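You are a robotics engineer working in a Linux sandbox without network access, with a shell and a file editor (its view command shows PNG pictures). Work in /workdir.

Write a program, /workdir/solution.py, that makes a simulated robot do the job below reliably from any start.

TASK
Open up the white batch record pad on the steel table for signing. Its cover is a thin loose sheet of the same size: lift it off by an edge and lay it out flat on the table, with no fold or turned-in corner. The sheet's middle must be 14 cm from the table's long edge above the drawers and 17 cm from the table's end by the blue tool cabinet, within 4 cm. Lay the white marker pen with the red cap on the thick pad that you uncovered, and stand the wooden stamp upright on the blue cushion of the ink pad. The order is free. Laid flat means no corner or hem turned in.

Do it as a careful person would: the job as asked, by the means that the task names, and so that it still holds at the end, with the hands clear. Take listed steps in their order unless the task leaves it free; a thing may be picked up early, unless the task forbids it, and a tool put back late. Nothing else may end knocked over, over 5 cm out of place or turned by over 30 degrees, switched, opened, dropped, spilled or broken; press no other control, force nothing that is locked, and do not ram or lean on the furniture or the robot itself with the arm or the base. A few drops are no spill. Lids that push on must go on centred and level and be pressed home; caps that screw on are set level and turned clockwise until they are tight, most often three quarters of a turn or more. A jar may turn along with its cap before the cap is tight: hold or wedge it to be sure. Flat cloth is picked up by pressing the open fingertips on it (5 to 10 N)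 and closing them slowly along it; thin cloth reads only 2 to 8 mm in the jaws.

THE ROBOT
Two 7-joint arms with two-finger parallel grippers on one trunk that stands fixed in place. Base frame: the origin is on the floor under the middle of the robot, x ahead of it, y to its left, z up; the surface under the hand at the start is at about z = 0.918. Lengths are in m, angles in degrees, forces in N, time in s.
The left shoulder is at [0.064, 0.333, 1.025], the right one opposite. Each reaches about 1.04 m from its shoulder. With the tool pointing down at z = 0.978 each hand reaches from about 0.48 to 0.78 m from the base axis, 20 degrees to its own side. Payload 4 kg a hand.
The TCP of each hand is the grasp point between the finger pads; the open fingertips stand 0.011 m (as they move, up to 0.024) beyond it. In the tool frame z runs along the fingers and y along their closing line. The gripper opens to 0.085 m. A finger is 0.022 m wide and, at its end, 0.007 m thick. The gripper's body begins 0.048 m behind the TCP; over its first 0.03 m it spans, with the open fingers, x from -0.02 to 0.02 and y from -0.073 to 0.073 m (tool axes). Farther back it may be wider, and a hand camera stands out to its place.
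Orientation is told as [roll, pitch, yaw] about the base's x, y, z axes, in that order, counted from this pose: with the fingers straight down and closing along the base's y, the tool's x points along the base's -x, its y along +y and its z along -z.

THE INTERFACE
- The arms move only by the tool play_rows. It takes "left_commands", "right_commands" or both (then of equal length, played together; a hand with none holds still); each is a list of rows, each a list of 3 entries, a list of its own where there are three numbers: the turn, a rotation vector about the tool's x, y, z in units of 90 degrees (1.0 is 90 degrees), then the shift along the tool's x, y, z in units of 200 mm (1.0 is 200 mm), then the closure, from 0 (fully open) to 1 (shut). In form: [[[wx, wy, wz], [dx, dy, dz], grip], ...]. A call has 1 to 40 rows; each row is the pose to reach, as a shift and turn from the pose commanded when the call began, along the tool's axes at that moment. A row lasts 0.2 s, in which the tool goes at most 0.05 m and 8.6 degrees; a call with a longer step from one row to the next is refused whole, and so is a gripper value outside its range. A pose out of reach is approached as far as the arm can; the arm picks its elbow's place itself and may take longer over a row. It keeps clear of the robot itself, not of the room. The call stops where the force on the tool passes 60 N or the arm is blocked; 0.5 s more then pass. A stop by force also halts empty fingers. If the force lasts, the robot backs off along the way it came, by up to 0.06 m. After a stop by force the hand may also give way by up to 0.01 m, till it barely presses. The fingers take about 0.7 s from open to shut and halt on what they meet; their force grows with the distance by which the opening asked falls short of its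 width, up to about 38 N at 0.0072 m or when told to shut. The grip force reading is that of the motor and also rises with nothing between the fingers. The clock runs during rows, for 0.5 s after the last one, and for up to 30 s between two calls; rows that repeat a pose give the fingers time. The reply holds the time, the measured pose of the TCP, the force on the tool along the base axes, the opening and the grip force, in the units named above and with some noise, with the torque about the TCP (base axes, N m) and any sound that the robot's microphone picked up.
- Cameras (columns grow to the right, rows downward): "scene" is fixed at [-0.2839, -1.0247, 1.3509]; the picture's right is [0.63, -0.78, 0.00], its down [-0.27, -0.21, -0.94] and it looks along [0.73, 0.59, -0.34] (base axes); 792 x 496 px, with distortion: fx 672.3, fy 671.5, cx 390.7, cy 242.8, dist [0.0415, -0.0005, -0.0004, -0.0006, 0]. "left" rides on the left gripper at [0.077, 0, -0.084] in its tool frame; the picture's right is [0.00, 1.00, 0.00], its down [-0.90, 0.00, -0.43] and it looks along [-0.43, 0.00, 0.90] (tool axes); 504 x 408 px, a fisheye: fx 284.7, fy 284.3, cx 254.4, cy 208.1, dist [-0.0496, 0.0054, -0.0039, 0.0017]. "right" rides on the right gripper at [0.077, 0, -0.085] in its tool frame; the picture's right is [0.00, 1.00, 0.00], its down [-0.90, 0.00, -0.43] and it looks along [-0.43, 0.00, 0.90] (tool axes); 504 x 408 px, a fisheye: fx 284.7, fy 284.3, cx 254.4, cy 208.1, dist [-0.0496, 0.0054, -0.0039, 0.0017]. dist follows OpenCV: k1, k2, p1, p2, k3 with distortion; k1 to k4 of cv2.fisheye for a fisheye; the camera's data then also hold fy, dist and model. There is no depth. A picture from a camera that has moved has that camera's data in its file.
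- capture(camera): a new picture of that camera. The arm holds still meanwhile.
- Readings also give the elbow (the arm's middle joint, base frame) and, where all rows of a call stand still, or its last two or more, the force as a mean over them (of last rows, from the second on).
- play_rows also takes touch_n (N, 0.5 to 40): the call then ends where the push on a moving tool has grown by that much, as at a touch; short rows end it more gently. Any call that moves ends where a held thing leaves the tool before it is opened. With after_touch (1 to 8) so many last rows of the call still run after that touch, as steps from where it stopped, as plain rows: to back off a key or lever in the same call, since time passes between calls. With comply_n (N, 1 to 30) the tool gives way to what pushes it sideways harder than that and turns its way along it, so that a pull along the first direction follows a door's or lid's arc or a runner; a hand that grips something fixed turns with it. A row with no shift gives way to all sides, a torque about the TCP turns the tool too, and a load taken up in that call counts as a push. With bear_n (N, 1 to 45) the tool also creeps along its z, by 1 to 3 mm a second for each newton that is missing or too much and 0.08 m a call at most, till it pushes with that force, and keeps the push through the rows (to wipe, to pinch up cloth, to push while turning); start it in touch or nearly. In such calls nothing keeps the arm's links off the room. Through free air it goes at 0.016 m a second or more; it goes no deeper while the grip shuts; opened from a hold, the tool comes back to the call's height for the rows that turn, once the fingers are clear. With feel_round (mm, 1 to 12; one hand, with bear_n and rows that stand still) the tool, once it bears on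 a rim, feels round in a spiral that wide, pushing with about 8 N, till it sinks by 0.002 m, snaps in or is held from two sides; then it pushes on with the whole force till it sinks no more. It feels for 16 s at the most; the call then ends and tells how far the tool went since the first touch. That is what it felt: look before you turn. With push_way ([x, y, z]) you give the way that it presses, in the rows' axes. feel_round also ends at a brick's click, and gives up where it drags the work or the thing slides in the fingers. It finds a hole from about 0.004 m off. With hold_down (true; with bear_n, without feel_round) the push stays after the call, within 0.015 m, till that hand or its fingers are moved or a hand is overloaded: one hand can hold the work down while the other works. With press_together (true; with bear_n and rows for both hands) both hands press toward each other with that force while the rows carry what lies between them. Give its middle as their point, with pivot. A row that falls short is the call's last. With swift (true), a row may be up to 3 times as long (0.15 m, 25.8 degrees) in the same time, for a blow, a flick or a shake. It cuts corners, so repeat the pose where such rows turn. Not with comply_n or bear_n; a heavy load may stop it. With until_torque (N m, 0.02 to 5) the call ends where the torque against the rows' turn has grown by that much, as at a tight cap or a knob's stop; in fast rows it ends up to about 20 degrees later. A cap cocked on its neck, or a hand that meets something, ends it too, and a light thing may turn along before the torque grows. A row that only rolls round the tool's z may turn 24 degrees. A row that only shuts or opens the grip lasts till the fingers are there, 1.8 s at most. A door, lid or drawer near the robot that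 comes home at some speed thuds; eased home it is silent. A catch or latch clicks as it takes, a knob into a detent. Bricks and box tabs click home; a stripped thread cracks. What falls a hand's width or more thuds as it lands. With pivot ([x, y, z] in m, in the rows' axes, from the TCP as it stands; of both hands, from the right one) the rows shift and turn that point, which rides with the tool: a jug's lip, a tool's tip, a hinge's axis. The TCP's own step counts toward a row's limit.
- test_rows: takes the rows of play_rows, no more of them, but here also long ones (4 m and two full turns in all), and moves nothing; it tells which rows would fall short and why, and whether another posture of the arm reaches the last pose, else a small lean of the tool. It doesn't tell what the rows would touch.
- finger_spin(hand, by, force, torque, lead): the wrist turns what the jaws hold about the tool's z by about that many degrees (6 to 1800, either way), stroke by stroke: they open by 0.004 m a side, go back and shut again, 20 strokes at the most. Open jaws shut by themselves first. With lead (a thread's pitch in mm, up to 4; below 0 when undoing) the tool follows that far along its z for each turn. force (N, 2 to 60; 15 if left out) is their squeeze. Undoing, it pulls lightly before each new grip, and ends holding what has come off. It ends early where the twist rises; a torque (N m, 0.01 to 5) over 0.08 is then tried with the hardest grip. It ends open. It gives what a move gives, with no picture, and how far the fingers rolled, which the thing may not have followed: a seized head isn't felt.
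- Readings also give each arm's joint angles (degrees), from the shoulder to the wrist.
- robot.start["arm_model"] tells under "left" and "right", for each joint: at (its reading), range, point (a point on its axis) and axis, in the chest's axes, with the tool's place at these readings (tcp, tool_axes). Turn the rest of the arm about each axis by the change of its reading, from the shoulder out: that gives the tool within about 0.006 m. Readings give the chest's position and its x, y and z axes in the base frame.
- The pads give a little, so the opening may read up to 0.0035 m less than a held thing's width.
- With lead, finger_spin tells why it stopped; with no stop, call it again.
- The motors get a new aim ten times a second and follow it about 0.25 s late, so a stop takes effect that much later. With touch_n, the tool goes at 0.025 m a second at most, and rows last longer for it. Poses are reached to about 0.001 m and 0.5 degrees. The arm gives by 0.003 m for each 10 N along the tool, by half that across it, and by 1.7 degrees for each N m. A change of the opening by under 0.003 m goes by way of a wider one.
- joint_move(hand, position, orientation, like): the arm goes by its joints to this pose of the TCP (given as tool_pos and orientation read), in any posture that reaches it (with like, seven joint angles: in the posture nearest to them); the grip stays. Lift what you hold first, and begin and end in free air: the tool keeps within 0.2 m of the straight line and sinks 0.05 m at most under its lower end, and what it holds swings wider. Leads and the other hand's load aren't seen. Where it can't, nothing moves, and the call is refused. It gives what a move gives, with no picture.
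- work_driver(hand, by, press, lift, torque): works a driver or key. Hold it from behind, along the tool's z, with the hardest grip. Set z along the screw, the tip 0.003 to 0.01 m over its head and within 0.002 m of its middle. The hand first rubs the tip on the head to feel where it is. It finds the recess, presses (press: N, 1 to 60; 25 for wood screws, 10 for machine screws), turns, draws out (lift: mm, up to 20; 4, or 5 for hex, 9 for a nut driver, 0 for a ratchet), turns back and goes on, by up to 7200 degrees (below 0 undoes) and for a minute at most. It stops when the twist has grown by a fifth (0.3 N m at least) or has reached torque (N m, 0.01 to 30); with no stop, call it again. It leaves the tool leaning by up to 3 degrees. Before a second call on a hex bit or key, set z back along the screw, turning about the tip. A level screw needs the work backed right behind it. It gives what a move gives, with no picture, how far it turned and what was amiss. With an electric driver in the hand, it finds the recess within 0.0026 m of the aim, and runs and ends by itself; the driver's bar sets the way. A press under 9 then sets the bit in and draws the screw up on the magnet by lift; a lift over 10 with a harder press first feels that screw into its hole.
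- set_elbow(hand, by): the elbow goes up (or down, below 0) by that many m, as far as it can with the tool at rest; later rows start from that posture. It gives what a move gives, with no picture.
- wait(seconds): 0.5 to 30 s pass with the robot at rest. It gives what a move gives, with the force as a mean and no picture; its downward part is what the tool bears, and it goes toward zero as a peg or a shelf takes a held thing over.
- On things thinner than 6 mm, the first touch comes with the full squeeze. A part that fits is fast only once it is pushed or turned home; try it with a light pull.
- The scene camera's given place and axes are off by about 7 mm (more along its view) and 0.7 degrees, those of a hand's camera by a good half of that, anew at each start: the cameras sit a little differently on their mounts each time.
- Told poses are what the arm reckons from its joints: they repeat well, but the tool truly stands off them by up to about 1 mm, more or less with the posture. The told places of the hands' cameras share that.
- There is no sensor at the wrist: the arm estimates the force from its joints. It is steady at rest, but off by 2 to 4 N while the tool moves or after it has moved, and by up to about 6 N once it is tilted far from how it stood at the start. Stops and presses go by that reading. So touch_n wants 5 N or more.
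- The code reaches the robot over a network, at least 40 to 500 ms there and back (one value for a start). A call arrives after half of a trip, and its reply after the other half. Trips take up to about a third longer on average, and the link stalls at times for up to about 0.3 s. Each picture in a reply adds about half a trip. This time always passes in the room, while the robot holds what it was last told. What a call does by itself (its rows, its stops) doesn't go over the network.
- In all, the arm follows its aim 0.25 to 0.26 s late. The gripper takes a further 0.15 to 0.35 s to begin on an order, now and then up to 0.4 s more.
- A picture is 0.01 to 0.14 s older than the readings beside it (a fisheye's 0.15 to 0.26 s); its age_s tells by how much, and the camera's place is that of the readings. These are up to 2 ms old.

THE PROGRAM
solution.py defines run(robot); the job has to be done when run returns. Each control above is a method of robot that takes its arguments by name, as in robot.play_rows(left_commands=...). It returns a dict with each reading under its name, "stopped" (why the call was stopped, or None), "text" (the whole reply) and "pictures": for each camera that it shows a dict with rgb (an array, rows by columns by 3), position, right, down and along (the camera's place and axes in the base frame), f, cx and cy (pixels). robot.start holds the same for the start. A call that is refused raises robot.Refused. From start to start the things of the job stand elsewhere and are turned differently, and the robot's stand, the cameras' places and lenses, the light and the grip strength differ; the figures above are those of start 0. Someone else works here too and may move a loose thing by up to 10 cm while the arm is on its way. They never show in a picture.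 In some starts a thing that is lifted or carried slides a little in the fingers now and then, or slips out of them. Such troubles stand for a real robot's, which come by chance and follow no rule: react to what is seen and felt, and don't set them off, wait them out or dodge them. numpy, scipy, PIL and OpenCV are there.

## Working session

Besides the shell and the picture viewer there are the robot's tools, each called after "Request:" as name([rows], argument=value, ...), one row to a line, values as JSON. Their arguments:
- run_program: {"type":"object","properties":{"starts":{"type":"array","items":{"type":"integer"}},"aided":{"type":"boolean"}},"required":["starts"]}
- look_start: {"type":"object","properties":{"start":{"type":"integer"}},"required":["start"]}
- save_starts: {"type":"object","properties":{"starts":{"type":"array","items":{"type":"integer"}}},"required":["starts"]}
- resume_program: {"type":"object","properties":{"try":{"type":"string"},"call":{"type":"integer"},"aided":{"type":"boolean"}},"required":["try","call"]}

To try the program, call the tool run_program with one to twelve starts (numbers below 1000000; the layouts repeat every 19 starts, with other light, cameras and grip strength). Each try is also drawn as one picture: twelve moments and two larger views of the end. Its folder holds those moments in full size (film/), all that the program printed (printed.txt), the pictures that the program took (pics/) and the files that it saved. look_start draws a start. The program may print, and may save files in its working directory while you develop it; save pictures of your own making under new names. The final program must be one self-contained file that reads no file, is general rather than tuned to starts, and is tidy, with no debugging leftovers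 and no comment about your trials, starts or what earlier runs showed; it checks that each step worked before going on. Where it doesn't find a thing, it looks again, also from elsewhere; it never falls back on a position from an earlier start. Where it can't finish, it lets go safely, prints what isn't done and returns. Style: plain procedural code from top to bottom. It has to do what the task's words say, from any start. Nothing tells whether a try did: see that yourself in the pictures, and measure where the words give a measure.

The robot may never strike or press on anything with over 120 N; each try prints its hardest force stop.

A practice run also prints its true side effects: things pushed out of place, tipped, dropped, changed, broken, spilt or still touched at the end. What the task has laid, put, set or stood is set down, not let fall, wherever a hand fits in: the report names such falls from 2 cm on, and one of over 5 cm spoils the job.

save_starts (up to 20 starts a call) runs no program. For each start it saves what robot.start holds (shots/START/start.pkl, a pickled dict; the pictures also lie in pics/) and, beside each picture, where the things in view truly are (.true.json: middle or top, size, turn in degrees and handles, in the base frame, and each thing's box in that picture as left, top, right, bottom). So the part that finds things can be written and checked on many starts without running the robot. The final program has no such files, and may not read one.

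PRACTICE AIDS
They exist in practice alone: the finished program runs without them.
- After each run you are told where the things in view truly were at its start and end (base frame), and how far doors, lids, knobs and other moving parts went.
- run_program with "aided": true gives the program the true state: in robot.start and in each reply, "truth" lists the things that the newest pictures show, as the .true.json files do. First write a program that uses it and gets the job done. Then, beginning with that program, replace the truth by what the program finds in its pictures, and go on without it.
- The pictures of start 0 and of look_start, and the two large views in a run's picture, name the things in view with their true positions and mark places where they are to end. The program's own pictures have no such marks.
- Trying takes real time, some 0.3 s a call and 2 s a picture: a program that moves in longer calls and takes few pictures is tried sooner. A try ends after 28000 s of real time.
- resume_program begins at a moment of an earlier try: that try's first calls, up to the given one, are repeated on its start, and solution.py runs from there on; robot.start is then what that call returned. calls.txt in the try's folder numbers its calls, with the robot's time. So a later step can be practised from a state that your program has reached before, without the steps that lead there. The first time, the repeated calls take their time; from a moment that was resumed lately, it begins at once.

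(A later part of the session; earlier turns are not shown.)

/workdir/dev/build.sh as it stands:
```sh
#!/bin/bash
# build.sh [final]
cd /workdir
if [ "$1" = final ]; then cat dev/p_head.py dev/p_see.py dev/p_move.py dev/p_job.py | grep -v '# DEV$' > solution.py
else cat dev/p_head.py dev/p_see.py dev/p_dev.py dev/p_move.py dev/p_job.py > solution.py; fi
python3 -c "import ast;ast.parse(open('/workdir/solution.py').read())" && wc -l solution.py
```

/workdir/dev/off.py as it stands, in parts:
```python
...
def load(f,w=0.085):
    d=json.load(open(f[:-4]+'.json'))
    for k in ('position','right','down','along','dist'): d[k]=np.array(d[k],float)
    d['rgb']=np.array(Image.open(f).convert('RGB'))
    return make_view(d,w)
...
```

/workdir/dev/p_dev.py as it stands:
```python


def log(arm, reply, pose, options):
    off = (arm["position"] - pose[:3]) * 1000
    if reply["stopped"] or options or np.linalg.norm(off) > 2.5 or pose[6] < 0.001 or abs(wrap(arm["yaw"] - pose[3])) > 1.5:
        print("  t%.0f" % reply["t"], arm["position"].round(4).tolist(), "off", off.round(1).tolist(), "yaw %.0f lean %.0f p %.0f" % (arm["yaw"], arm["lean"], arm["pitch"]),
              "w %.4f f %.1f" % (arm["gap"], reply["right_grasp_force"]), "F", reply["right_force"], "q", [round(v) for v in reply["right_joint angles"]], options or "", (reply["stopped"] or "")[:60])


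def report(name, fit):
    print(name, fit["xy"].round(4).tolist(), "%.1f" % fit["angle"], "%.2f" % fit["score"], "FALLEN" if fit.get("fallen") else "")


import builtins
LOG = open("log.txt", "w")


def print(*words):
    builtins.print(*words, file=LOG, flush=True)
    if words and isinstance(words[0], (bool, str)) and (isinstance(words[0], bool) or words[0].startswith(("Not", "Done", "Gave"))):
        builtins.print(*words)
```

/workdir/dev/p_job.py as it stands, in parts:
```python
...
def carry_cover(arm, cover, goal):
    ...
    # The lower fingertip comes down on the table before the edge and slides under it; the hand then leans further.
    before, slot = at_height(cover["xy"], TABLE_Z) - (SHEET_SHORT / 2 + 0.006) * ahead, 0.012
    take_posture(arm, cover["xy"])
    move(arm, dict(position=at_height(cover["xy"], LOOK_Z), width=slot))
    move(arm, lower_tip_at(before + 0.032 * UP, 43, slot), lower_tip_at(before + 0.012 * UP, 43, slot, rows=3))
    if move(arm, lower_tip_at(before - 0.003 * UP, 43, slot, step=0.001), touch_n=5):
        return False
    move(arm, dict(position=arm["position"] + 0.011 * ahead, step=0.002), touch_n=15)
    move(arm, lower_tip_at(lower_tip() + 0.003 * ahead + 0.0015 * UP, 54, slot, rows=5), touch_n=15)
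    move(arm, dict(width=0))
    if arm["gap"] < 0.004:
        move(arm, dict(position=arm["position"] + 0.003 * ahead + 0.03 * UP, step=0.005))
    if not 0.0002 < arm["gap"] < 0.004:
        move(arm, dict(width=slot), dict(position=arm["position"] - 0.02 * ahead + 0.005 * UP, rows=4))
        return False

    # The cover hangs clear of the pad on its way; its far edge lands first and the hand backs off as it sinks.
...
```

View /workdir/runs/037_start112/film.png

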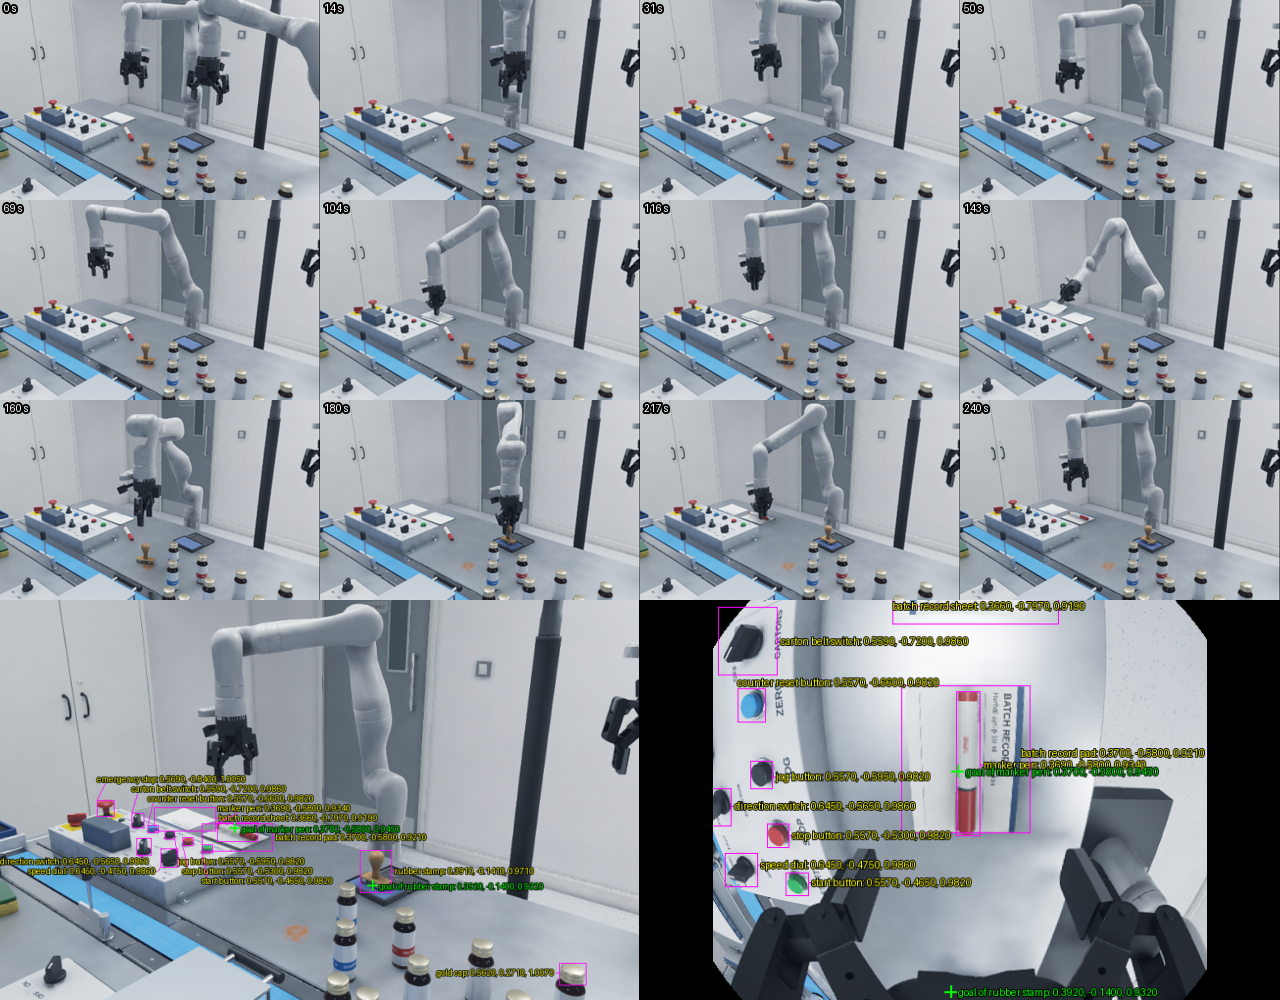

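```bash
cd /workdir; python3 - <<'E'
import glob, json, numpy as np
from PIL import Image
ims=[]
for s in (110,112,113,118,111,115):
    best=None
    for f in sorted(glob.glob(f'runs/037_start{s}/pics/*_right.json')):
        d=json.load(open(f))
        p=d.get('position') or d.get('pos')
        if p and p[1]<-0.83 and abs(p[2]-1.173)<0.02: best=f
    print(s,best)
    if best:
        im=Image.open(best.replace('.json','.png')).convert('RGB').crop((130,50,380,290)).resize((500,480),Image.LANCZOS)
        ims.append(im)
W=Image.new('RGB',(1500,960))
for i,im in enumerate(ims): W.paste(im,((i%3)*500,(i//3)*480))
W.save('dev/corner_037.png')
E
```

```text
110 runs/037_start110/pics/126_right.json
112 runs/037_start112/pics/129_right.json
113 runs/037_start113/pics/129_right.json
118 runs/037_start118/pics/128_right.json
111 runs/037_start111/pics/144_right.json
115 runs/037_start115/pics/128_right.json
```

View /workdir/dev/corner_037.png

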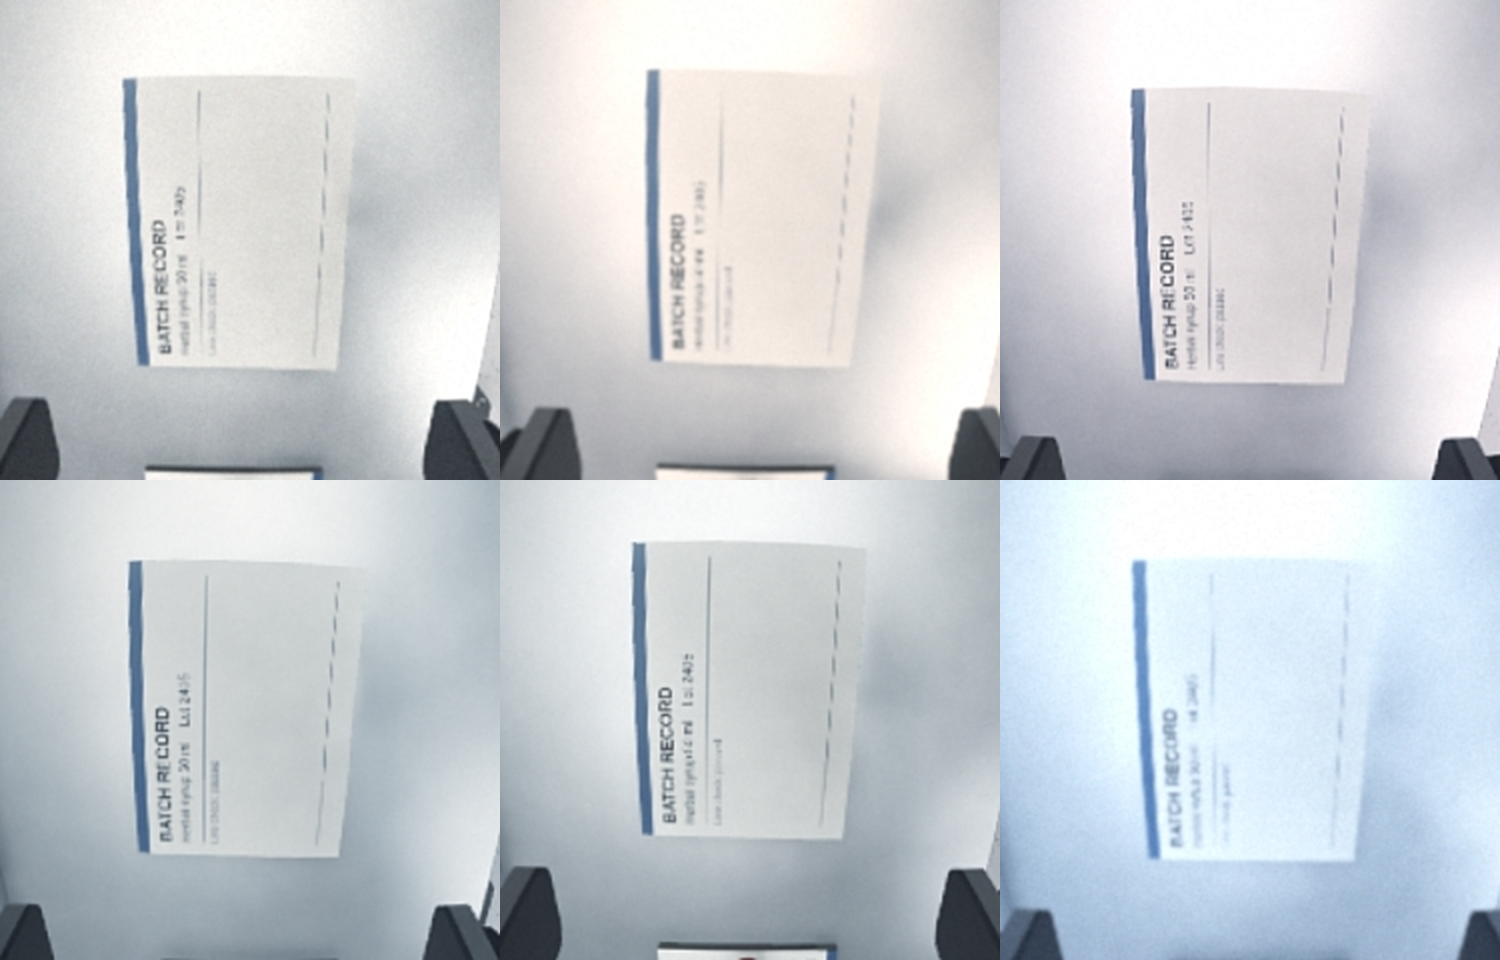

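```bash
cd /workdir; cp dev/p_job.py dev/p_job_037.py; sed -i 's/lower_tip() + 0.003 \* ahead + 0.0015 \* UP, 54, slot/lower_tip() + 0.003 * ahead + 0.003 * UP, 54, slot/' dev/p_job.py; grep -n "54, slot" dev/p_job.py; dev/build.sh
```

```text
115:    move(arm, lower_tip_at(lower_tip() + 0.003 * ahead + 0.003 * UP, 54, slot, rows=5), touch_n=15)
891 solution.py
```

Request:
run_program(starts=[110,112,113,118,105,106])

```text
start 110: the program ran to its end; ended at 236 s after 124 calls; force stops 0; side effects: none; picture: runs/038_start110/film.png
truly, at the start (base frame, m): batch record sheet middle [0.42, -0.58, 0.925], its own corners [[0.368, -0.506, 0.925], [0.368, -0.654, 0.925], [0.473, -0.654, 0.925], [0.473, -0.506, 0.925]], 100% lying open; steel table top [0.52, -0.07, 0.918], turned 0.0 degrees; marker pen middle [0.371, -0.431, 0.927], turned -153.0 degrees; batch record pad middle [0.42, -0.58, 0.921], turned 90.0 degrees; rubber stamp middle [0.628, -0.178, 0.957], turned 132.0 degrees; ink pad top [0.472, -0.113, 0.932], turned -32.0 degrees; gold cap middle [0.61, -0.09, 1.007], turned -103.0 degrees; ink pad middle [0.491, -0.082, 0.926], turned -32.0 degrees; gold cap middle [0.621, 0.03, 1.007], turned -75.0 degrees; sample bottle middle [0.61, -0.09, 0.964], turned -103.0 degrees; reject bottle middle [0.621, 0.03, 0.964], turned -75.0 degrees; gold cap middle [0.709, -0.021, 1.007], turned -75.0 degrees; gold cap middle [0.63, 0.159, 1.007], turned -99.0 degrees; sample bottle middle [0.709, -0.021, 0.964], turned -75.0 degrees; start button middle [0.607, -0.465, 0.982], slid to -0.0 (shut 0.0, open 0.004); white bottle middle [0.63, 0.159, 0.964], turned -99.0 degrees
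truly, at the end (base frame, m): batch record sheet middle [0.417, -0.798, 0.918], its own corners [[0.366, -0.723, 0.918], [0.363, -0.871, 0.918], [0.468, -0.873, 0.918], [0.471, -0.725, 0.918]], 100% lying open; steel table top [0.52, -0.07, 0.918], turned 0.0 degrees; marker pen middle [0.418, -0.578, 0.934], turned -90.0 degrees; batch record pad middle [0.42, -0.58, 0.921], turned 90.0 degrees; rubber stamp middle [0.472, -0.113, 0.971], turned 148.0 degrees; ink pad top [0.472, -0.113, 0.932], turned -32.0 degrees; jog button middle [0.607, -0.595, 0.982], slid to -0.0 (shut 0.0, open 0.004); stop button middle [0.607, -0.53, 0.982], slid to -0.0 (shut 0.0, open 0.004); counter reset button middle [0.607, -0.66, 0.982], slid to -0.0 (shut 0.0, open 0.004); start button middle [0.607, -0.465, 0.982], slid to -0.0 (shut 0.0, open 0.004); carton belt switch middle [0.609, -0.72, 0.986], turned to 0.0 degrees (shut 0.0, open 90.0); direction switch middle [0.695, -0.565, 0.986], turned to 0.0 degrees (shut 0.0, open 90.0); speed dial middle [0.695, -0.475, 0.986], turned to 45.0 degrees (shut 0.0, open 90.0); gold cap middle [0.612, 0.271, 1.007], turned -114.0 degrees; emergency stop middle [0.619, -0.84, 1.005], slid to 0.0 (shut 0.0, open 0.008); gold cap middle [0.596, 0.421, 1.011], turned -89.0 degrees
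truly, parts that move: start button slides from 0 (shut) to 4 (open) mm: -0 at the start, -0 to -0 on the way, -0 at the end; stop button slides from 0 (shut) to 4 (open) mm: -0 at the start, -0 to -0 on the way, -0 at the end; jog button slides from 0 (shut) to 4 (open) mm: -0 at the start, -0 to -0 on the way, -0 at the end; speed dial turns from 0 (shut) to 90 (open) degrees: 45 at the start, 45 to 45 on the way, 45 at the end; direction switch turns from 0 (shut) to 90 (open) degrees: 0 at the start, 0 to 0 on the way, 0 at the end; counter reset button slides from 0 (shut) to 4 (open) mm: -0 at the start, -0 to -0 on the way, -0 at the end; carton belt switch turns from 0 (shut) to 90 (open) degrees: 0 at the start, 0 to 0 on the way, 0 at the end; emergency stop slides from 0 (shut) to 8 (open) mm: 0 at the start, 0 to 0 on the way, 0 at the end
Done: the cover lies flat in its place
Done: the stamp stands on the cushion
Done: the marker lies on the open pad

start 112: the program ran to its end; ended at 271 s after 125 calls; force stops 0; side effects: none; picture: runs/038_start112/film.png
truly, at the start (base frame, m): batch record sheet middle [0.37, -0.58, 0.925], its own corners [[0.318, -0.506, 0.925], [0.318, -0.654, 0.925], [0.423, -0.654, 0.925], [0.423, -0.506, 0.925]], 100% lying open; steel table top [0.47, -0.07, 0.918], turned 0.0 degrees; marker pen middle [0.474, -0.402, 0.927], turned 59.0 degrees; batch record pad middle [0.37, -0.58, 0.921], turned 90.0 degrees; rubber stamp middle [0.595, -0.188, 0.957], turned 115.0 degrees; ink pad top [0.392, -0.14, 0.932], turned 81.0 degrees; gold cap middle [0.56, -0.09, 1.007], turned -103.0 degrees; gold cap middle [0.571, 0.03, 1.007], turned -75.0 degrees; start button middle [0.557, -0.465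, 0.982], slid to -0.0 (shut 0.0, open 0.004); sample bottle middle [0.56, -0.09, 0.964], turned -103.0 degrees; reject bottle middle [0.571, 0.03, 0.964], turned -75.0 degrees; stop button middle [0.557, -0.53, 0.982], slid to -0.0 (shut 0.0, open 0.004); gold cap middle [0.659, -0.021, 1.007], turned -75.0 degrees; gold cap middle [0.58, 0.159, 1.007], turned -99.0 degrees; ink pad middle [0.356, -0.134, 0.926], turned 81.0 degrees; jog button middle [0.557, -0.595, 0.982], slid to -0.0 (shut 0.0, open 0.004)
truly, at the end (base frame, m): batch record sheet middle [0.373, -0.792, 0.918], its own corners [[0.32, -0.719, 0.918], [0.321, -0.867, 0.918], [0.426, -0.866, 0.918], [0.425, -0.718, 0.918]], 100% lying open; steel table top [0.47, -0.07, 0.918], turned 0.0 degrees; marker pen middle [0.368, -0.582, 0.935], turned 89.0 degrees; batch record pad middle [0.37, -0.58, 0.921], turned 90.0 degrees; rubber stamp middle [0.39, -0.141, 0.971], turned 81.0 degrees; ink pad top [0.392, -0.14, 0.932], turned 81.0 degrees; jog button middle [0.557, -0.595, 0.982], slid to -0.0 (shut 0.0, open 0.004); stop button middle [0.557, -0.53, 0.982], slid to -0.0 (shut 0.0, open 0.004); counter reset button middle [0.557, -0.66, 0.982], slid to -0.0 (shut 0.0, open 0.004); start button middle [0.557, -0.465, 0.982], slid to -0.0 (shut 0.0, open 0.004); carton belt switch middle [0.559, -0.72, 0.986], turned to 0.0 degrees (shut 0.0, open 90.0); direction switch middle [0.645, -0.565, 0.986], turned to 0.0 degrees (shut 0.0, open 90.0); gold cap middle [0.562, 0.271, 1.007], turned -114.0 degrees; gold cap middle [0.546, 0.421, 1.011], turned -89.0 degrees; speed dial middle [0.645, -0.475, 0.986], turned to 45.0 degrees (shut 0.0, open 90.0); emergency stop middle [0.569, -0.84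, 1.005], slid to 0.0 (shut 0.0, open 0.008)
truly, parts that move: start button slides from 0 (shut) to 4 (open) mm: -0 at the start, -0 to -0 on the way, -0 at the end; stop button slides from 0 (shut) to 4 (open) mm: -0 at the start, -0 to -0 on the way, -0 at the end; jog button slides from 0 (shut) to 4 (open) mm: -0 at the start, -0 to -0 on the way, -0 at the end; speed dial turns from 0 (shut) to 90 (open) degrees: 45 at the start, 45 to 45 on the way, 45 at the end; direction switch turns from 0 (shut) to 90 (open) degrees: 0 at the start, 0 to 0 on the way, 0 at the end; counter reset button slides from 0 (shut) to 4 (open) mm: -0 at the start, -0 to -0 on the way, -0 at the end; carton belt switch turns from 0 (shut) to 90 (open) degrees: 0 at the start, 0 to 0 on the way, 0 at the end; emergency stop slides from 0 (shut) to 8 (open) mm: 0 at the start, 0 to 0 on the way, 0 at the end
Done: the cover lies flat in its place
Done: the stamp stands on the cushion
Done: the marker lies on the open pad

start 113: the program ran to its end; ended at 272 s after 143 calls; force stops 0; side effects: none; picture: runs/038_start113/film.png
truly, at the start (base frame, m): batch record sheet middle [0.37, -0.58, 0.925], its own corners [[0.318, -0.506, 0.925], [0.318, -0.654, 0.925], [0.423, -0.654, 0.925], [0.423, -0.506, 0.925]], 100% lying open; steel table top [0.47, -0.07, 0.918], turned 0.0 degrees; marker pen middle [0.275, -0.414, 0.927], turned -127.0 degrees; batch record pad middle [0.37, -0.58, 0.921], turned 90.0 degrees; rubber stamp middle [0.6, -0.324, 0.957], turned -147.0 degrees; ink pad top [0.321, -0.268, 0.932], turned -22.0 degrees; gold cap middle [0.56, -0.09, 1.007], turned -103.0 degrees; stop button middle [0.557, -0.53, 0.982], slid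 to -0.0 (shut 0.0, open 0.004); start button middle [0.557, -0.465, 0.982], slid to -0.0 (shut 0.0, open 0.004); jog button middle [0.557, -0.595, 0.982], slid to -0.0 (shut 0.0, open 0.004); gold cap middle [0.571, 0.03, 1.007], turned -75.0 degrees; sample bottle middle [0.56, -0.09, 0.964], turned -103.0 degrees; counter reset button middle [0.557, -0.66, 0.982], slid to -0.0 (shut 0.0, open 0.004); reject bottle middle [0.571, 0.03, 0.964], turned -75.0 degrees; ink pad middle [0.335, -0.234, 0.926], turned -22.0 degrees; carton belt switch middle [0.559, -0.72, 0.986], turned to 0.0 degrees (shut 0.0, open 90.0)
truly, at the end (base frame, m): batch record sheet middle [0.37, -0.797, 0.919], its own corners [[0.319, -0.723, 0.918], [0.316, -0.87, 0.919], [0.421, -0.872, 0.918], [0.424, -0.724, 0.918]], 100% lying open; steel table top [0.47, -0.07, 0.918], turned 0.0 degrees; marker pen middle [0.368, -0.578, 0.934], turned -90.0 degrees; batch record pad middle [0.37, -0.58, 0.921], turned 90.0 degrees; rubber stamp middle [0.324, -0.27, 0.971], turned 157.0 degrees; ink pad top [0.321, -0.268, 0.932], turned -22.0 degrees; jog button middle [0.557, -0.595, 0.982], slid to -0.0 (shut 0.0, open 0.004); stop button middle [0.557, -0.53, 0.982], slid to -0.0 (shut 0.0, open 0.004); counter reset button middle [0.557, -0.66, 0.982], slid to -0.0 (shut 0.0, open 0.004); start button middle [0.557, -0.465, 0.982], slid to -0.0 (shut 0.0, open 0.004); carton belt switch middle [0.559, -0.72, 0.986], turned to 0.0 degrees (shut 0.0, open 90.0); direction switch middle [0.645, -0.565, 0.986], turned to 0.0 degrees (shut 0.0, open 90.0); gold cap middle [0.562, 0.271, 1.007], turned -114.0 degrees; gold cap middle [0.546, 0.421, 1.011], turned -89.0 degrees; speed dial middle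 [0.645, -0.475, 0.986], turned to 45.0 degrees (shut 0.0, open 90.0); emergency stop middle [0.569, -0.84, 1.005], slid to 0.0 (shut 0.0, open 0.008)
truly, parts that move: stop button slides from 0 (shut) to 4 (open) mm: -0 at the start, -0 to -0 on the way, -0 at the end; start button slides from 0 (shut) to 4 (open) mm: -0 at the start, -0 to -0 on the way, -0 at the end; jog button slides from 0 (shut) to 4 (open) mm: -0 at the start, -0 to -0 on the way, -0 at the end; counter reset button slides from 0 (shut) to 4 (open) mm: -0 at the start, -0 to -0 on the way, -0 at the end; carton belt switch turns from 0 (shut) to 90 (open) degrees: 0 at the start, 0 to 0 on the way, 0 at the end; direction switch turns from 0 (shut) to 90 (open) degrees: 0 at the start, 0 to 0 on the way, 0 at the end; speed dial turns from 0 (shut) to 90 (open) degrees: 45 at the start, 45 to 45 on the way, 45 at the end; emergency stop slides from 0 (shut) to 8 (open) mm: 0 at the start, 0 to 0 on the way, 0 at the end
Done: the cover lies flat in its place
Done: the stamp stands on the cushion
Done: the marker lies on the open pad

start 118: the program ran to its end; ended at 230 s after 125 calls; force stops 0; side effects: none; picture: runs/038_start118/film.png
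truly, at the start (base frame, m): batch record sheet middle [0.42, -0.58, 0.925], its own corners [[0.368, -0.506, 0.925], [0.368, -0.654, 0.925], [0.473, -0.654, 0.925], [0.473, -0.506, 0.925]], 100% lying open; steel table top [0.52, -0.07, 0.918], turned 0.0 degrees; marker pen middle [0.319, -0.434, 0.927], turned -79.0 degrees; batch record pad middle [0.42, -0.58, 0.921], turned 90.0 degrees; rubber stamp middle [0.701, -0.293, 0.957], turned -163.0 degrees; ink pad top [0.45, -0.251, 0.932], turned -11.0 degrees; start button middle [0.607, -0.465, 0.982], slid to -0.0 (shut 0.0, open 0.004); stop button middle [0.607, -0.53, 0.982], slid to -0.0 (shut 0.0, open 0.004); gold cap middle [0.61, -0.09, 1.007], turned -103.0 degrees; jog button middle [0.607, -0.595, 0.982], slid to -0.0 (shut 0.0, open 0.004); ink pad middle [0.457, -0.215, 0.926], turned -11.0 degrees; gold cap middle [0.621, 0.03, 1.007], turned -75.0 degrees; sample bottle middle [0.61, -0.09, 0.964], turned -103.0 degrees; counter reset button middle [0.607, -0.66, 0.982], slid to -0.0 (shut 0.0, open 0.004); speed dial middle [0.695, -0.475, 0.986], turned to 45.0 degrees (shut 0.0, open 90.0); reject bottle middle [0.621, 0.03, 0.964], turned -75.0 degrees
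truly, at the end (base frame, m): batch record sheet middle [0.424, -0.796, 0.918], its own corners [[0.37, -0.724, 0.918], [0.374, -0.872, 0.918], [0.479, -0.868, 0.918], [0.475, -0.721, 0.918]], 100% lying open; steel table top [0.52, -0.07, 0.918], turned 0.0 degrees; marker pen middle [0.42, -0.582, 0.935], turned -90.0 degrees; batch record pad middle [0.42, -0.58, 0.921], turned 90.0 degrees; rubber stamp middle [0.451, -0.25, 0.971], turned 169.0 degrees; ink pad top [0.45, -0.251, 0.932], turned -11.0 degrees; jog button middle [0.607, -0.595, 0.982], slid to -0.0 (shut 0.0, open 0.004); stop button middle [0.607, -0.53, 0.982], slid to -0.0 (shut 0.0, open 0.004); counter reset button middle [0.607, -0.66, 0.982], slid to -0.0 (shut 0.0, open 0.004); start button middle [0.607, -0.465, 0.982], slid to -0.0 (shut 0.0, open 0.004); carton belt switch middle [0.609, -0.72, 0.986], turned to 0.0 degrees (shut 0.0, open 90.0); direction switch middle [0.695, -0.565, 0.986], turned to 0.0 degrees (shut 0.0, open 90.0); speed dial middle [0.695, -0.475, 0.986], turned to 45.0 degrees (shut 0.0, open 90.0); gold cap middle [0.612, 0.271, 1.007], turned -114.0 degrees; right table drawer middle [0.432, -0.5, 0.761], slid to 0.0 (shut 0.0, open 0.3); emergency stop middle [0.619, -0.84, 1.005], slid to 0.0 (shut 0.0, open 0.008)
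truly, parts that move: start button slides from 0 (shut) to 4 (open) mm: -0 at the start, -0 to -0 on the way, -0 at the end; stop button slides from 0 (shut) to 4 (open) mm: -0 at the start, -0 to -0 on the way, -0 at the end; jog button slides from 0 (shut) to 4 (open) mm: -0 at the start, -0 to -0 on the way, -0 at the end; counter reset button slides from 0 (shut) to 4 (open) mm: -0 at the start, -0 to -0 on the way, -0 at the end; speed dial turns from 0 (shut) to 90 (open) degrees: 45 at the start, 45 to 45 on the way, 45 at the end; direction switch turns from 0 (shut) to 90 (open) degrees: 0 at the start, 0 to 0 on the way, 0 at the end; carton belt switch turns from 0 (shut) to 90 (open) degrees: 0 at the start, 0 to 0 on the way, 0 at the end; emergency stop slides from 0 (shut) to 8 (open) mm: 0 at the start, 0 to 0 on the way, 0 at the end
Done: the cover lies flat in its place
Done: the stamp stands on the cushion
Done: the marker lies on the open pad

start 105: the program ran to its end; ended at 193 s after 109 calls; force stops 0; side effects: none; picture: runs/038_start105/film.png
truly, at the start (base frame, m): batch record sheet middle [0.42, -0.53, 0.925], its own corners [[0.368, -0.456, 0.925], [0.368, -0.604, 0.925], [0.473, -0.604, 0.925], [0.473, -0.456, 0.925]], 100% lying open; steel table top [0.52, -0.02, 0.918], turned 0.0 degrees; marker pen middle [0.315, -0.35, 0.927], turned 86.0 degrees; batch record pad middle [0.42, -0.53, 0.921], turned 90.0 degrees; rubber stamp middle [0.377, -0.281, 0.957], turned -153.0 degrees; ink pad top [0.481, -0.142, 0.932], turned -6.0 degrees; ink pad middle [0.485, -0.106, 0.926], turned -6.0 degrees; gold cap middle [0.61, -0.04, 1.007], turned -103.0 degrees; stop button middle [0.607, -0.48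, 0.982], slid to -0.0 (shut 0.0, open 0.004); jog button middle [0.607, -0.545, 0.982], slid to -0.0 (shut 0.0, open 0.004); gold cap middle [0.621, 0.08, 1.007], turned -75.0 degrees; sample bottle middle [0.61, -0.04, 0.964], turned -103.0 degrees; start button middle [0.607, -0.415, 0.982], slid to -0.0 (shut 0.0, open 0.004); counter reset button middle [0.607, -0.61, 0.982], slid to -0.0 (shut 0.0, open 0.004); reject bottle middle [0.621, 0.08, 0.964], turned -75.0 degrees; carton belt switch middle [0.609, -0.67, 0.986], turned to 0.0 degrees (shut 0.0, open 90.0)
truly, at the end (base frame, m): batch record sheet middle [0.423, -0.747, 0.918], its own corners [[0.37, -0.673, 0.918], [0.371, -0.821, 0.918], [0.476, -0.821, 0.918], [0.475, -0.673, 0.918]], 100% lying open; steel table top [0.52, -0.02, 0.918], turned 0.0 degrees; marker pen middle [0.422, -0.533, 0.934], turned 90.0 degrees; batch record pad middle [0.419, -0.53, 0.921], turned 90.0 degrees; rubber stamp middle [0.484, -0.143, 0.971], turned 174.0 degrees; ink pad top [0.481, -0.142, 0.932], turned -6.0 degrees; jog button middle [0.607, -0.545, 0.982], slid to -0.0 (shut 0.0, open 0.004); stop button middle [0.607, -0.48, 0.982], slid to -0.0 (shut 0.0, open 0.004); counter reset button middle [0.607, -0.61, 0.982], slid to -0.0 (shut 0.0, open 0.004); start button middle [0.607, -0.415, 0.982], slid to -0.0 (shut 0.0, open 0.004); carton belt switch middle [0.609, -0.67, 0.986], turned to 0.0 degrees (shut 0.0, open 90.0); direction switch middle [0.695, -0.515, 0.986], turned to 0.0 degrees (shut 0.0, open 90.0); speed dial middle [0.695, -0.425, 0.986], turned to 45.0 degrees (shut 0.0, open 90.0); emergency stop middle [0.619, -0.79, 1.005], slid to 0.0 (shut 0.0, open 0.008); right table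 drawer middle [0.432, -0.45, 0.761], slid to 0.0 (shut 0.0, open 0.3); gold cap middle [0.596, 0.471, 1.011], turned -89.0 degrees
truly, parts that move: stop button slides from 0 (shut) to 4 (open) mm: -0 at the start, -0 to -0 on the way, -0 at the end; jog button slides from 0 (shut) to 4 (open) mm: -0 at the start, -0 to -0 on the way, -0 at the end; start button slides from 0 (shut) to 4 (open) mm: -0 at the start, -0 to -0 on the way, -0 at the end; counter reset button slides from 0 (shut) to 4 (open) mm: -0 at the start, -0 to -0 on the way, -0 at the end; carton belt switch turns from 0 (shut) to 90 (open) degrees: 0 at the start, 0 to 0 on the way, 0 at the end; direction switch turns from 0 (shut) to 90 (open) degrees: 0 at the start, 0 to 0 on the way, 0 at the end; speed dial turns from 0 (shut) to 90 (open) degrees: 45 at the start, 45 to 45 on the way, 45 at the end; emergency stop slides from 0 (shut) to 8 (open) mm: 0 at the start, 0 to 0 on the way, 0 at the end
Done: the cover lies flat in its place
Done: the stamp stands on the cushion
Done: the marker lies on the open pad

start 106: the program ran to its end; ended at 198 s after 109 calls; force stops 0; side effects: none; picture: runs/038_start106/film.png
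truly, at the start (base frame, m): batch record sheet middle [0.42, -0.53, 0.925], its own corners [[0.368, -0.456, 0.925], [0.368, -0.604, 0.925], [0.473, -0.604, 0.925], [0.473, -0.456, 0.925]], 100% lying open; steel table top [0.52, -0.02, 0.918], turned 0.0 degrees; marker pen middle [0.443, -0.343, 0.927], turned -154.0 degrees; batch record pad middle [0.42, -0.53, 0.921], turned 90.0 degrees; rubber stamp middle [0.656, -0.314, 0.957], turned -108.0 degrees; ink pad top [0.509, -0.211, 0.932], turned 48.0 degrees; gold cap middle [0.61, -0.04, 1.007], turned -103.0 degrees; ink pad middle [0.482, -0.187, 0.926], turned 48.0 degrees; sample bottle middle [0.61, -0.04, 0.964], turned -103.0 degrees; gold cap middle [0.621, 0.08, 1.007], turned -75.0 degrees; start button middle [0.607, -0.415, 0.982], slid to -0.0 (shut 0.0, open 0.004); reject bottle middle [0.621, 0.08, 0.964], turned -75.0 degrees; stop button middle [0.607, -0.48, 0.982], slid to -0.0 (shut 0.0, open 0.004); jog button middle [0.607, -0.545, 0.982], slid to -0.0 (shut 0.0, open 0.004); gold cap middle [0.709, 0.029, 1.007], turned -75.0 degrees; counter reset button middle [0.607, -0.61, 0.982], slid to -0.0 (shut 0.0, open 0.004)
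truly, at the end (base frame, m): batch record sheet middle [0.423, -0.748, 0.918], its own corners [[0.372, -0.673, 0.918], [0.37, -0.821, 0.918], [0.475, -0.822, 0.918], [0.477, -0.674, 0.918]], 100% lying open; steel table top [0.52, -0.02, 0.918], turned 0.0 degrees; marker pen middle [0.419, -0.527, 0.934], turned -90.0 degrees; batch record pad middle [0.42, -0.53, 0.921], turned 90.0 degrees; rubber stamp middle [0.51, -0.21, 0.971], turned -132.0 degrees; ink pad top [0.509, -0.211, 0.932], turned 48.0 degrees; jog button middle [0.607, -0.545, 0.982], slid to -0.0 (shut 0.0, open 0.004); stop button middle [0.607, -0.48, 0.982], slid to -0.0 (shut 0.0, open 0.004); counter reset button middle [0.607, -0.61, 0.982], slid to -0.0 (shut 0.0, open 0.004); start button middle [0.607, -0.415, 0.982], slid to -0.0 (shut 0.0, open 0.004); carton belt switch middle [0.609, -0.67, 0.986], turned to 0.0 degrees (shut 0.0, open 90.0); direction switch middle [0.695, -0.515, 0.986], turned to 0.0 degrees (shut 0.0, open 90.0); speed dial middle [0.695, -0.425, 0.986], turned to 45.0 degrees (shut 0.0, open 90.0); gold cap middle [0.612, 0.321, 1.007], turned -114.0 degrees; right table drawer middle [0.432, -0.45, 0.761], slid to 0.0 (shut 0.0, open 0.3); emergency stop middle [0.619, -0.79, 1.005], slid to 0.0 (shut 0.0, open 0.008)
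truly, parts that move: start button slides from 0 (shut) to 4 (open) mm: -0 at the start, -0 to -0 on the way, -0 at the end; stop button slides from 0 (shut) to 4 (open) mm: -0 at the start, -0 to -0 on the way, -0 at the end; jog button slides from 0 (shut) to 4 (open) mm: -0 at the start, -0 to -0 on the way, -0 at the end; counter reset button slides from 0 (shut) to 4 (open) mm: -0 at the start, -0 to -0 on the way, -0 at the end; speed dial turns from 0 (shut) to 90 (open) degrees: 45 at the start, 45 to 45 on the way, 45 at the end; direction switch turns from 0 (shut) to 90 (open) degrees: 0 at the start, 0 to 0 on the way, 0 at the end; carton belt switch turns from 0 (shut) to 90 (open) degrees: 0 at the start, 0 to 0 on the way, 0 at the end; emergency stop slides from 0 (shut) to 8 (open) mm: 0 at the start, 0 to 0 on the way, 0 at the end
Done: the cover lies flat in its place
Done: the stamp stands on the cushion
Done: the marker lies on the open pad
```

```bash
cd /workdir; for s in 110 112 113 118 105 106; do echo "== $s"; grep -E "overhang 0|lean 5[45].*w 0.00|^cover" runs/038_start$s/log.txt | cut -c1-120; done
```

```text
== 110
cover [0.4171, -0.5796] -90.9 0.91 
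cover [0.4018, -0.6092] -90.3 0.89 
overhang 0.015670291398929573
  t103 [0.3418, -0.6089, 0.9435] off [-0.1, -0.1, -0.1] yaw 90 lean 54 p -0 w 0.0013 f 39.0 F [-0.1, -1.0, -0.8] q [-81,
  t106 [0.3441, -0.6095, 0.9738] off [-0.7, -0.6, 0.3] yaw 90 lean 54 p -0 w 0.0013 f 39.0 F [1.1, 0.8, -1.8] q [-80, 17
  t111 [0.386, -0.7976, 1.0469] off [0.9, -0.1, 0.3] yaw 90 lean 55 p 0 w 0.0013 f 38.9 F [-0.9, -0.6, 0.0] q [-78, 29, 
  t116 [0.3499, -0.797, 0.9514] off [-0.2, 0.3, -0.2] yaw 90 lean 55 p 0 w 0.0013 f 39.0 F [-0.1, -0.5, -0.3] q [-83, 37
cover [0.4135, -0.7976] -92.0 0.90 
cover [0.4145, -0.7975] -91.9 0.89 
== 112
cover [0.3672, -0.5793] -90.5 0.91 
cover [0.3516, -0.6104] -90.7 0.88 
overhang 0.015210749037474788
  t126 [0.2909, -0.6092, 0.9431] off [0.0, 0.1, 0.0] yaw 89 lean 54 p -0 w 0.0003 f 43.7 F [-0.3, -2.4, -0.5] q [-92, 22
  t129 [0.2942, -0.6093, 0.9734] off [0.3, -0.1, 0.3] yaw 89 lean 54 p -0 w 0.0003 f 43.2 F [-0.8, -2.0, -0.5] q [-91, 1
  t135 [0.3363, -0.7939, 1.0465] off [-0.1, 0.2, -0.1] yaw 89 lean 55 p 0 w 0.0003 f 43.7 F [-1.8, -1.5, 0.0] q [-86, 28
  t140 [0.3006, -0.7928, 0.9517] off [-0.8, 0.8, 0.1] yaw 89 lean 55 p -0 w 0.0003 f 43.5 F [0.5, -1.2, 0.7] q [-90, 36,
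cover [0.3697, -0.7914] -90.2 0.88 
cover [0.3694, -0.7912] -90.3 0.88 
== 113
cover [0.3691, -0.5806] -90.8 0.92 
cover [0.3548, -0.6106] -90.3 0.89 
overhang 0.014594669009763257
  t106 [0.2943, -0.611, 0.9426] off [-0.1, 0.0, -0.1] yaw 90 lean 54 p 0 w 0.0011 f 41.4 F [2.1, 1.0, 0.0] q [-91, 22, 4
  t109 [0.2972, -0.6106, 0.9723] off [-0.1, 0.4, -0.3] yaw 90 lean 54 p 0 w 0.0011 f 40.5 F [3.9, 0.6, -1.4] q [-90, 17,
  t114 [0.3397, -0.799, 1.0465] off [1.6, 0.2, -0.1] yaw 90 lean 55 p 0 w 0.0011 f 41.3 F [2.4, -0.6, -1.0] q [-84, 29, 
  t119 [0.3029, -0.7976, 0.9519] off [-0.2, 1.4, 0.3] yaw 90 lean 55 p 0 w 0.0011 f 41.3 F [3.7, 0.7, -0.5] q [-89, 37, 
cover [0.3687, -0.7984] -91.5 0.90 
cover [0.3686, -0.7986] -91.8 0.90 
== 118
cover [0.4202, -0.5788] -90.7 0.92 
cover [0.4055, -0.6096] -90.3 0.89 
overhang 0.014982684338205654
  t108 [0.3449, -0.6097, 0.9442] off [0.1, 0.0, 0.0] yaw 90 lean 54 p -0 w 0.0013 f 40.3 F [-3.5, -0.6, 1.0] q [-80, 22,
  t110 [0.3484, -0.6099, 0.9747] off [0.5, -0.2, 0.5] yaw 90 lean 54 p 0 w 0.0013 f 40.5 F [-3.3, -1.3, 0.9] q [-79, 16,
  t116 [0.3888, -0.7974, 1.0461] off [-1.1, -0.1, -0.5] yaw 90 lean 55 p -0 w 0.0013 f 40.8 F [-3.1, -0.9, 0.8] q [-78, 
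  t120 [0.3556, -0.797, 0.9517] off [0.7, 0.2, 0.1] yaw 90 lean 55 p 0 w 0.0013 f 40.3 F [-4.0, -2.7, 0.8] q [-82, 37, 4
cover [0.4246, -0.7947] -89.0 0.90 
cover [0.4245, -0.7948] -88.9 0.90 
== 105
cover [0.421, -0.5308] -90.2 0.91 
cover [0.4046, -0.5608] -89.8 0.87 
overhang 0.016613126207449525
  t102 [0.3452, -0.5612, 0.9434] off [0.0, 0.0, 0.0] yaw 90 lean 54 p 0 w 0.0011 f 44.1 F [0.3, 2.0, -0.8] q [-54, 21, 3
  t104 [0.3479, -0.5619, 0.9733] off [-0.3, -0.7, -0.1] yaw 90 lean 54 p 0 w 0.0011 f 43.8 F [-2.5, 1.0, -1.0] q [-52, 1
  t110 [0.3905, -0.7487, 1.0465] off [0.4, 0.2, -0.1] yaw 90 lean 55 p -0 w 0.0011 f 43.2 F [0.7, 2.4, 0.0] q [-56, 26, 
  t115 [0.355, -0.7491, 0.951] off [-0.1, -0.0, -0.6] yaw 90 lean 55 p -0 w 0.0011 f 43.4 F [-1.8, 1.7, -1.2] q [-62, 36
cover [0.4232, -0.7485] -89.9 0.90 
cover [0.4234, -0.7483] -90.0 0.90 
== 106
cover [0.4192, -0.5283] -89.8 0.91 
cover [0.404, -0.5596] -90.0 0.88 
overhang 0.015499706461938345
  t99 [0.3438, -0.5594, 0.9435] off [0.1, 0.2, -0.1] yaw 90 lean 54 p 0 w 0.0016 f 21.7 F [1.1, 2.1, 0.5] q [-55, 20, 35
  t101 [0.3466, -0.5594, 0.9732] off [-0.2, 0.0, -0.3] yaw 90 lean 54 p 0 w 0.0016 f 22.2 F [0.9, 1.2, -0.7] q [-52, 14,
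  t106 [0.389, -0.7463, 1.046] off [-0.1, -0.4, -0.6] yaw 90 lean 55 p -0 w 0.0016 f 21.7 F [-0.1, 3.3, -0.3] q [-56, 26
  t111 [0.3529, -0.7457, 0.9516] off [-1.2, 0.1, 0.0] yaw 90 lean 55 p -0 w 0.0016 f 21.9 F [1.0, 2.1, 1.5] q [-63, 35, 
cover [0.4221, -0.747] -90.7 0.89 
cover [0.4226, -0.7464] -90.9 0.90 
```

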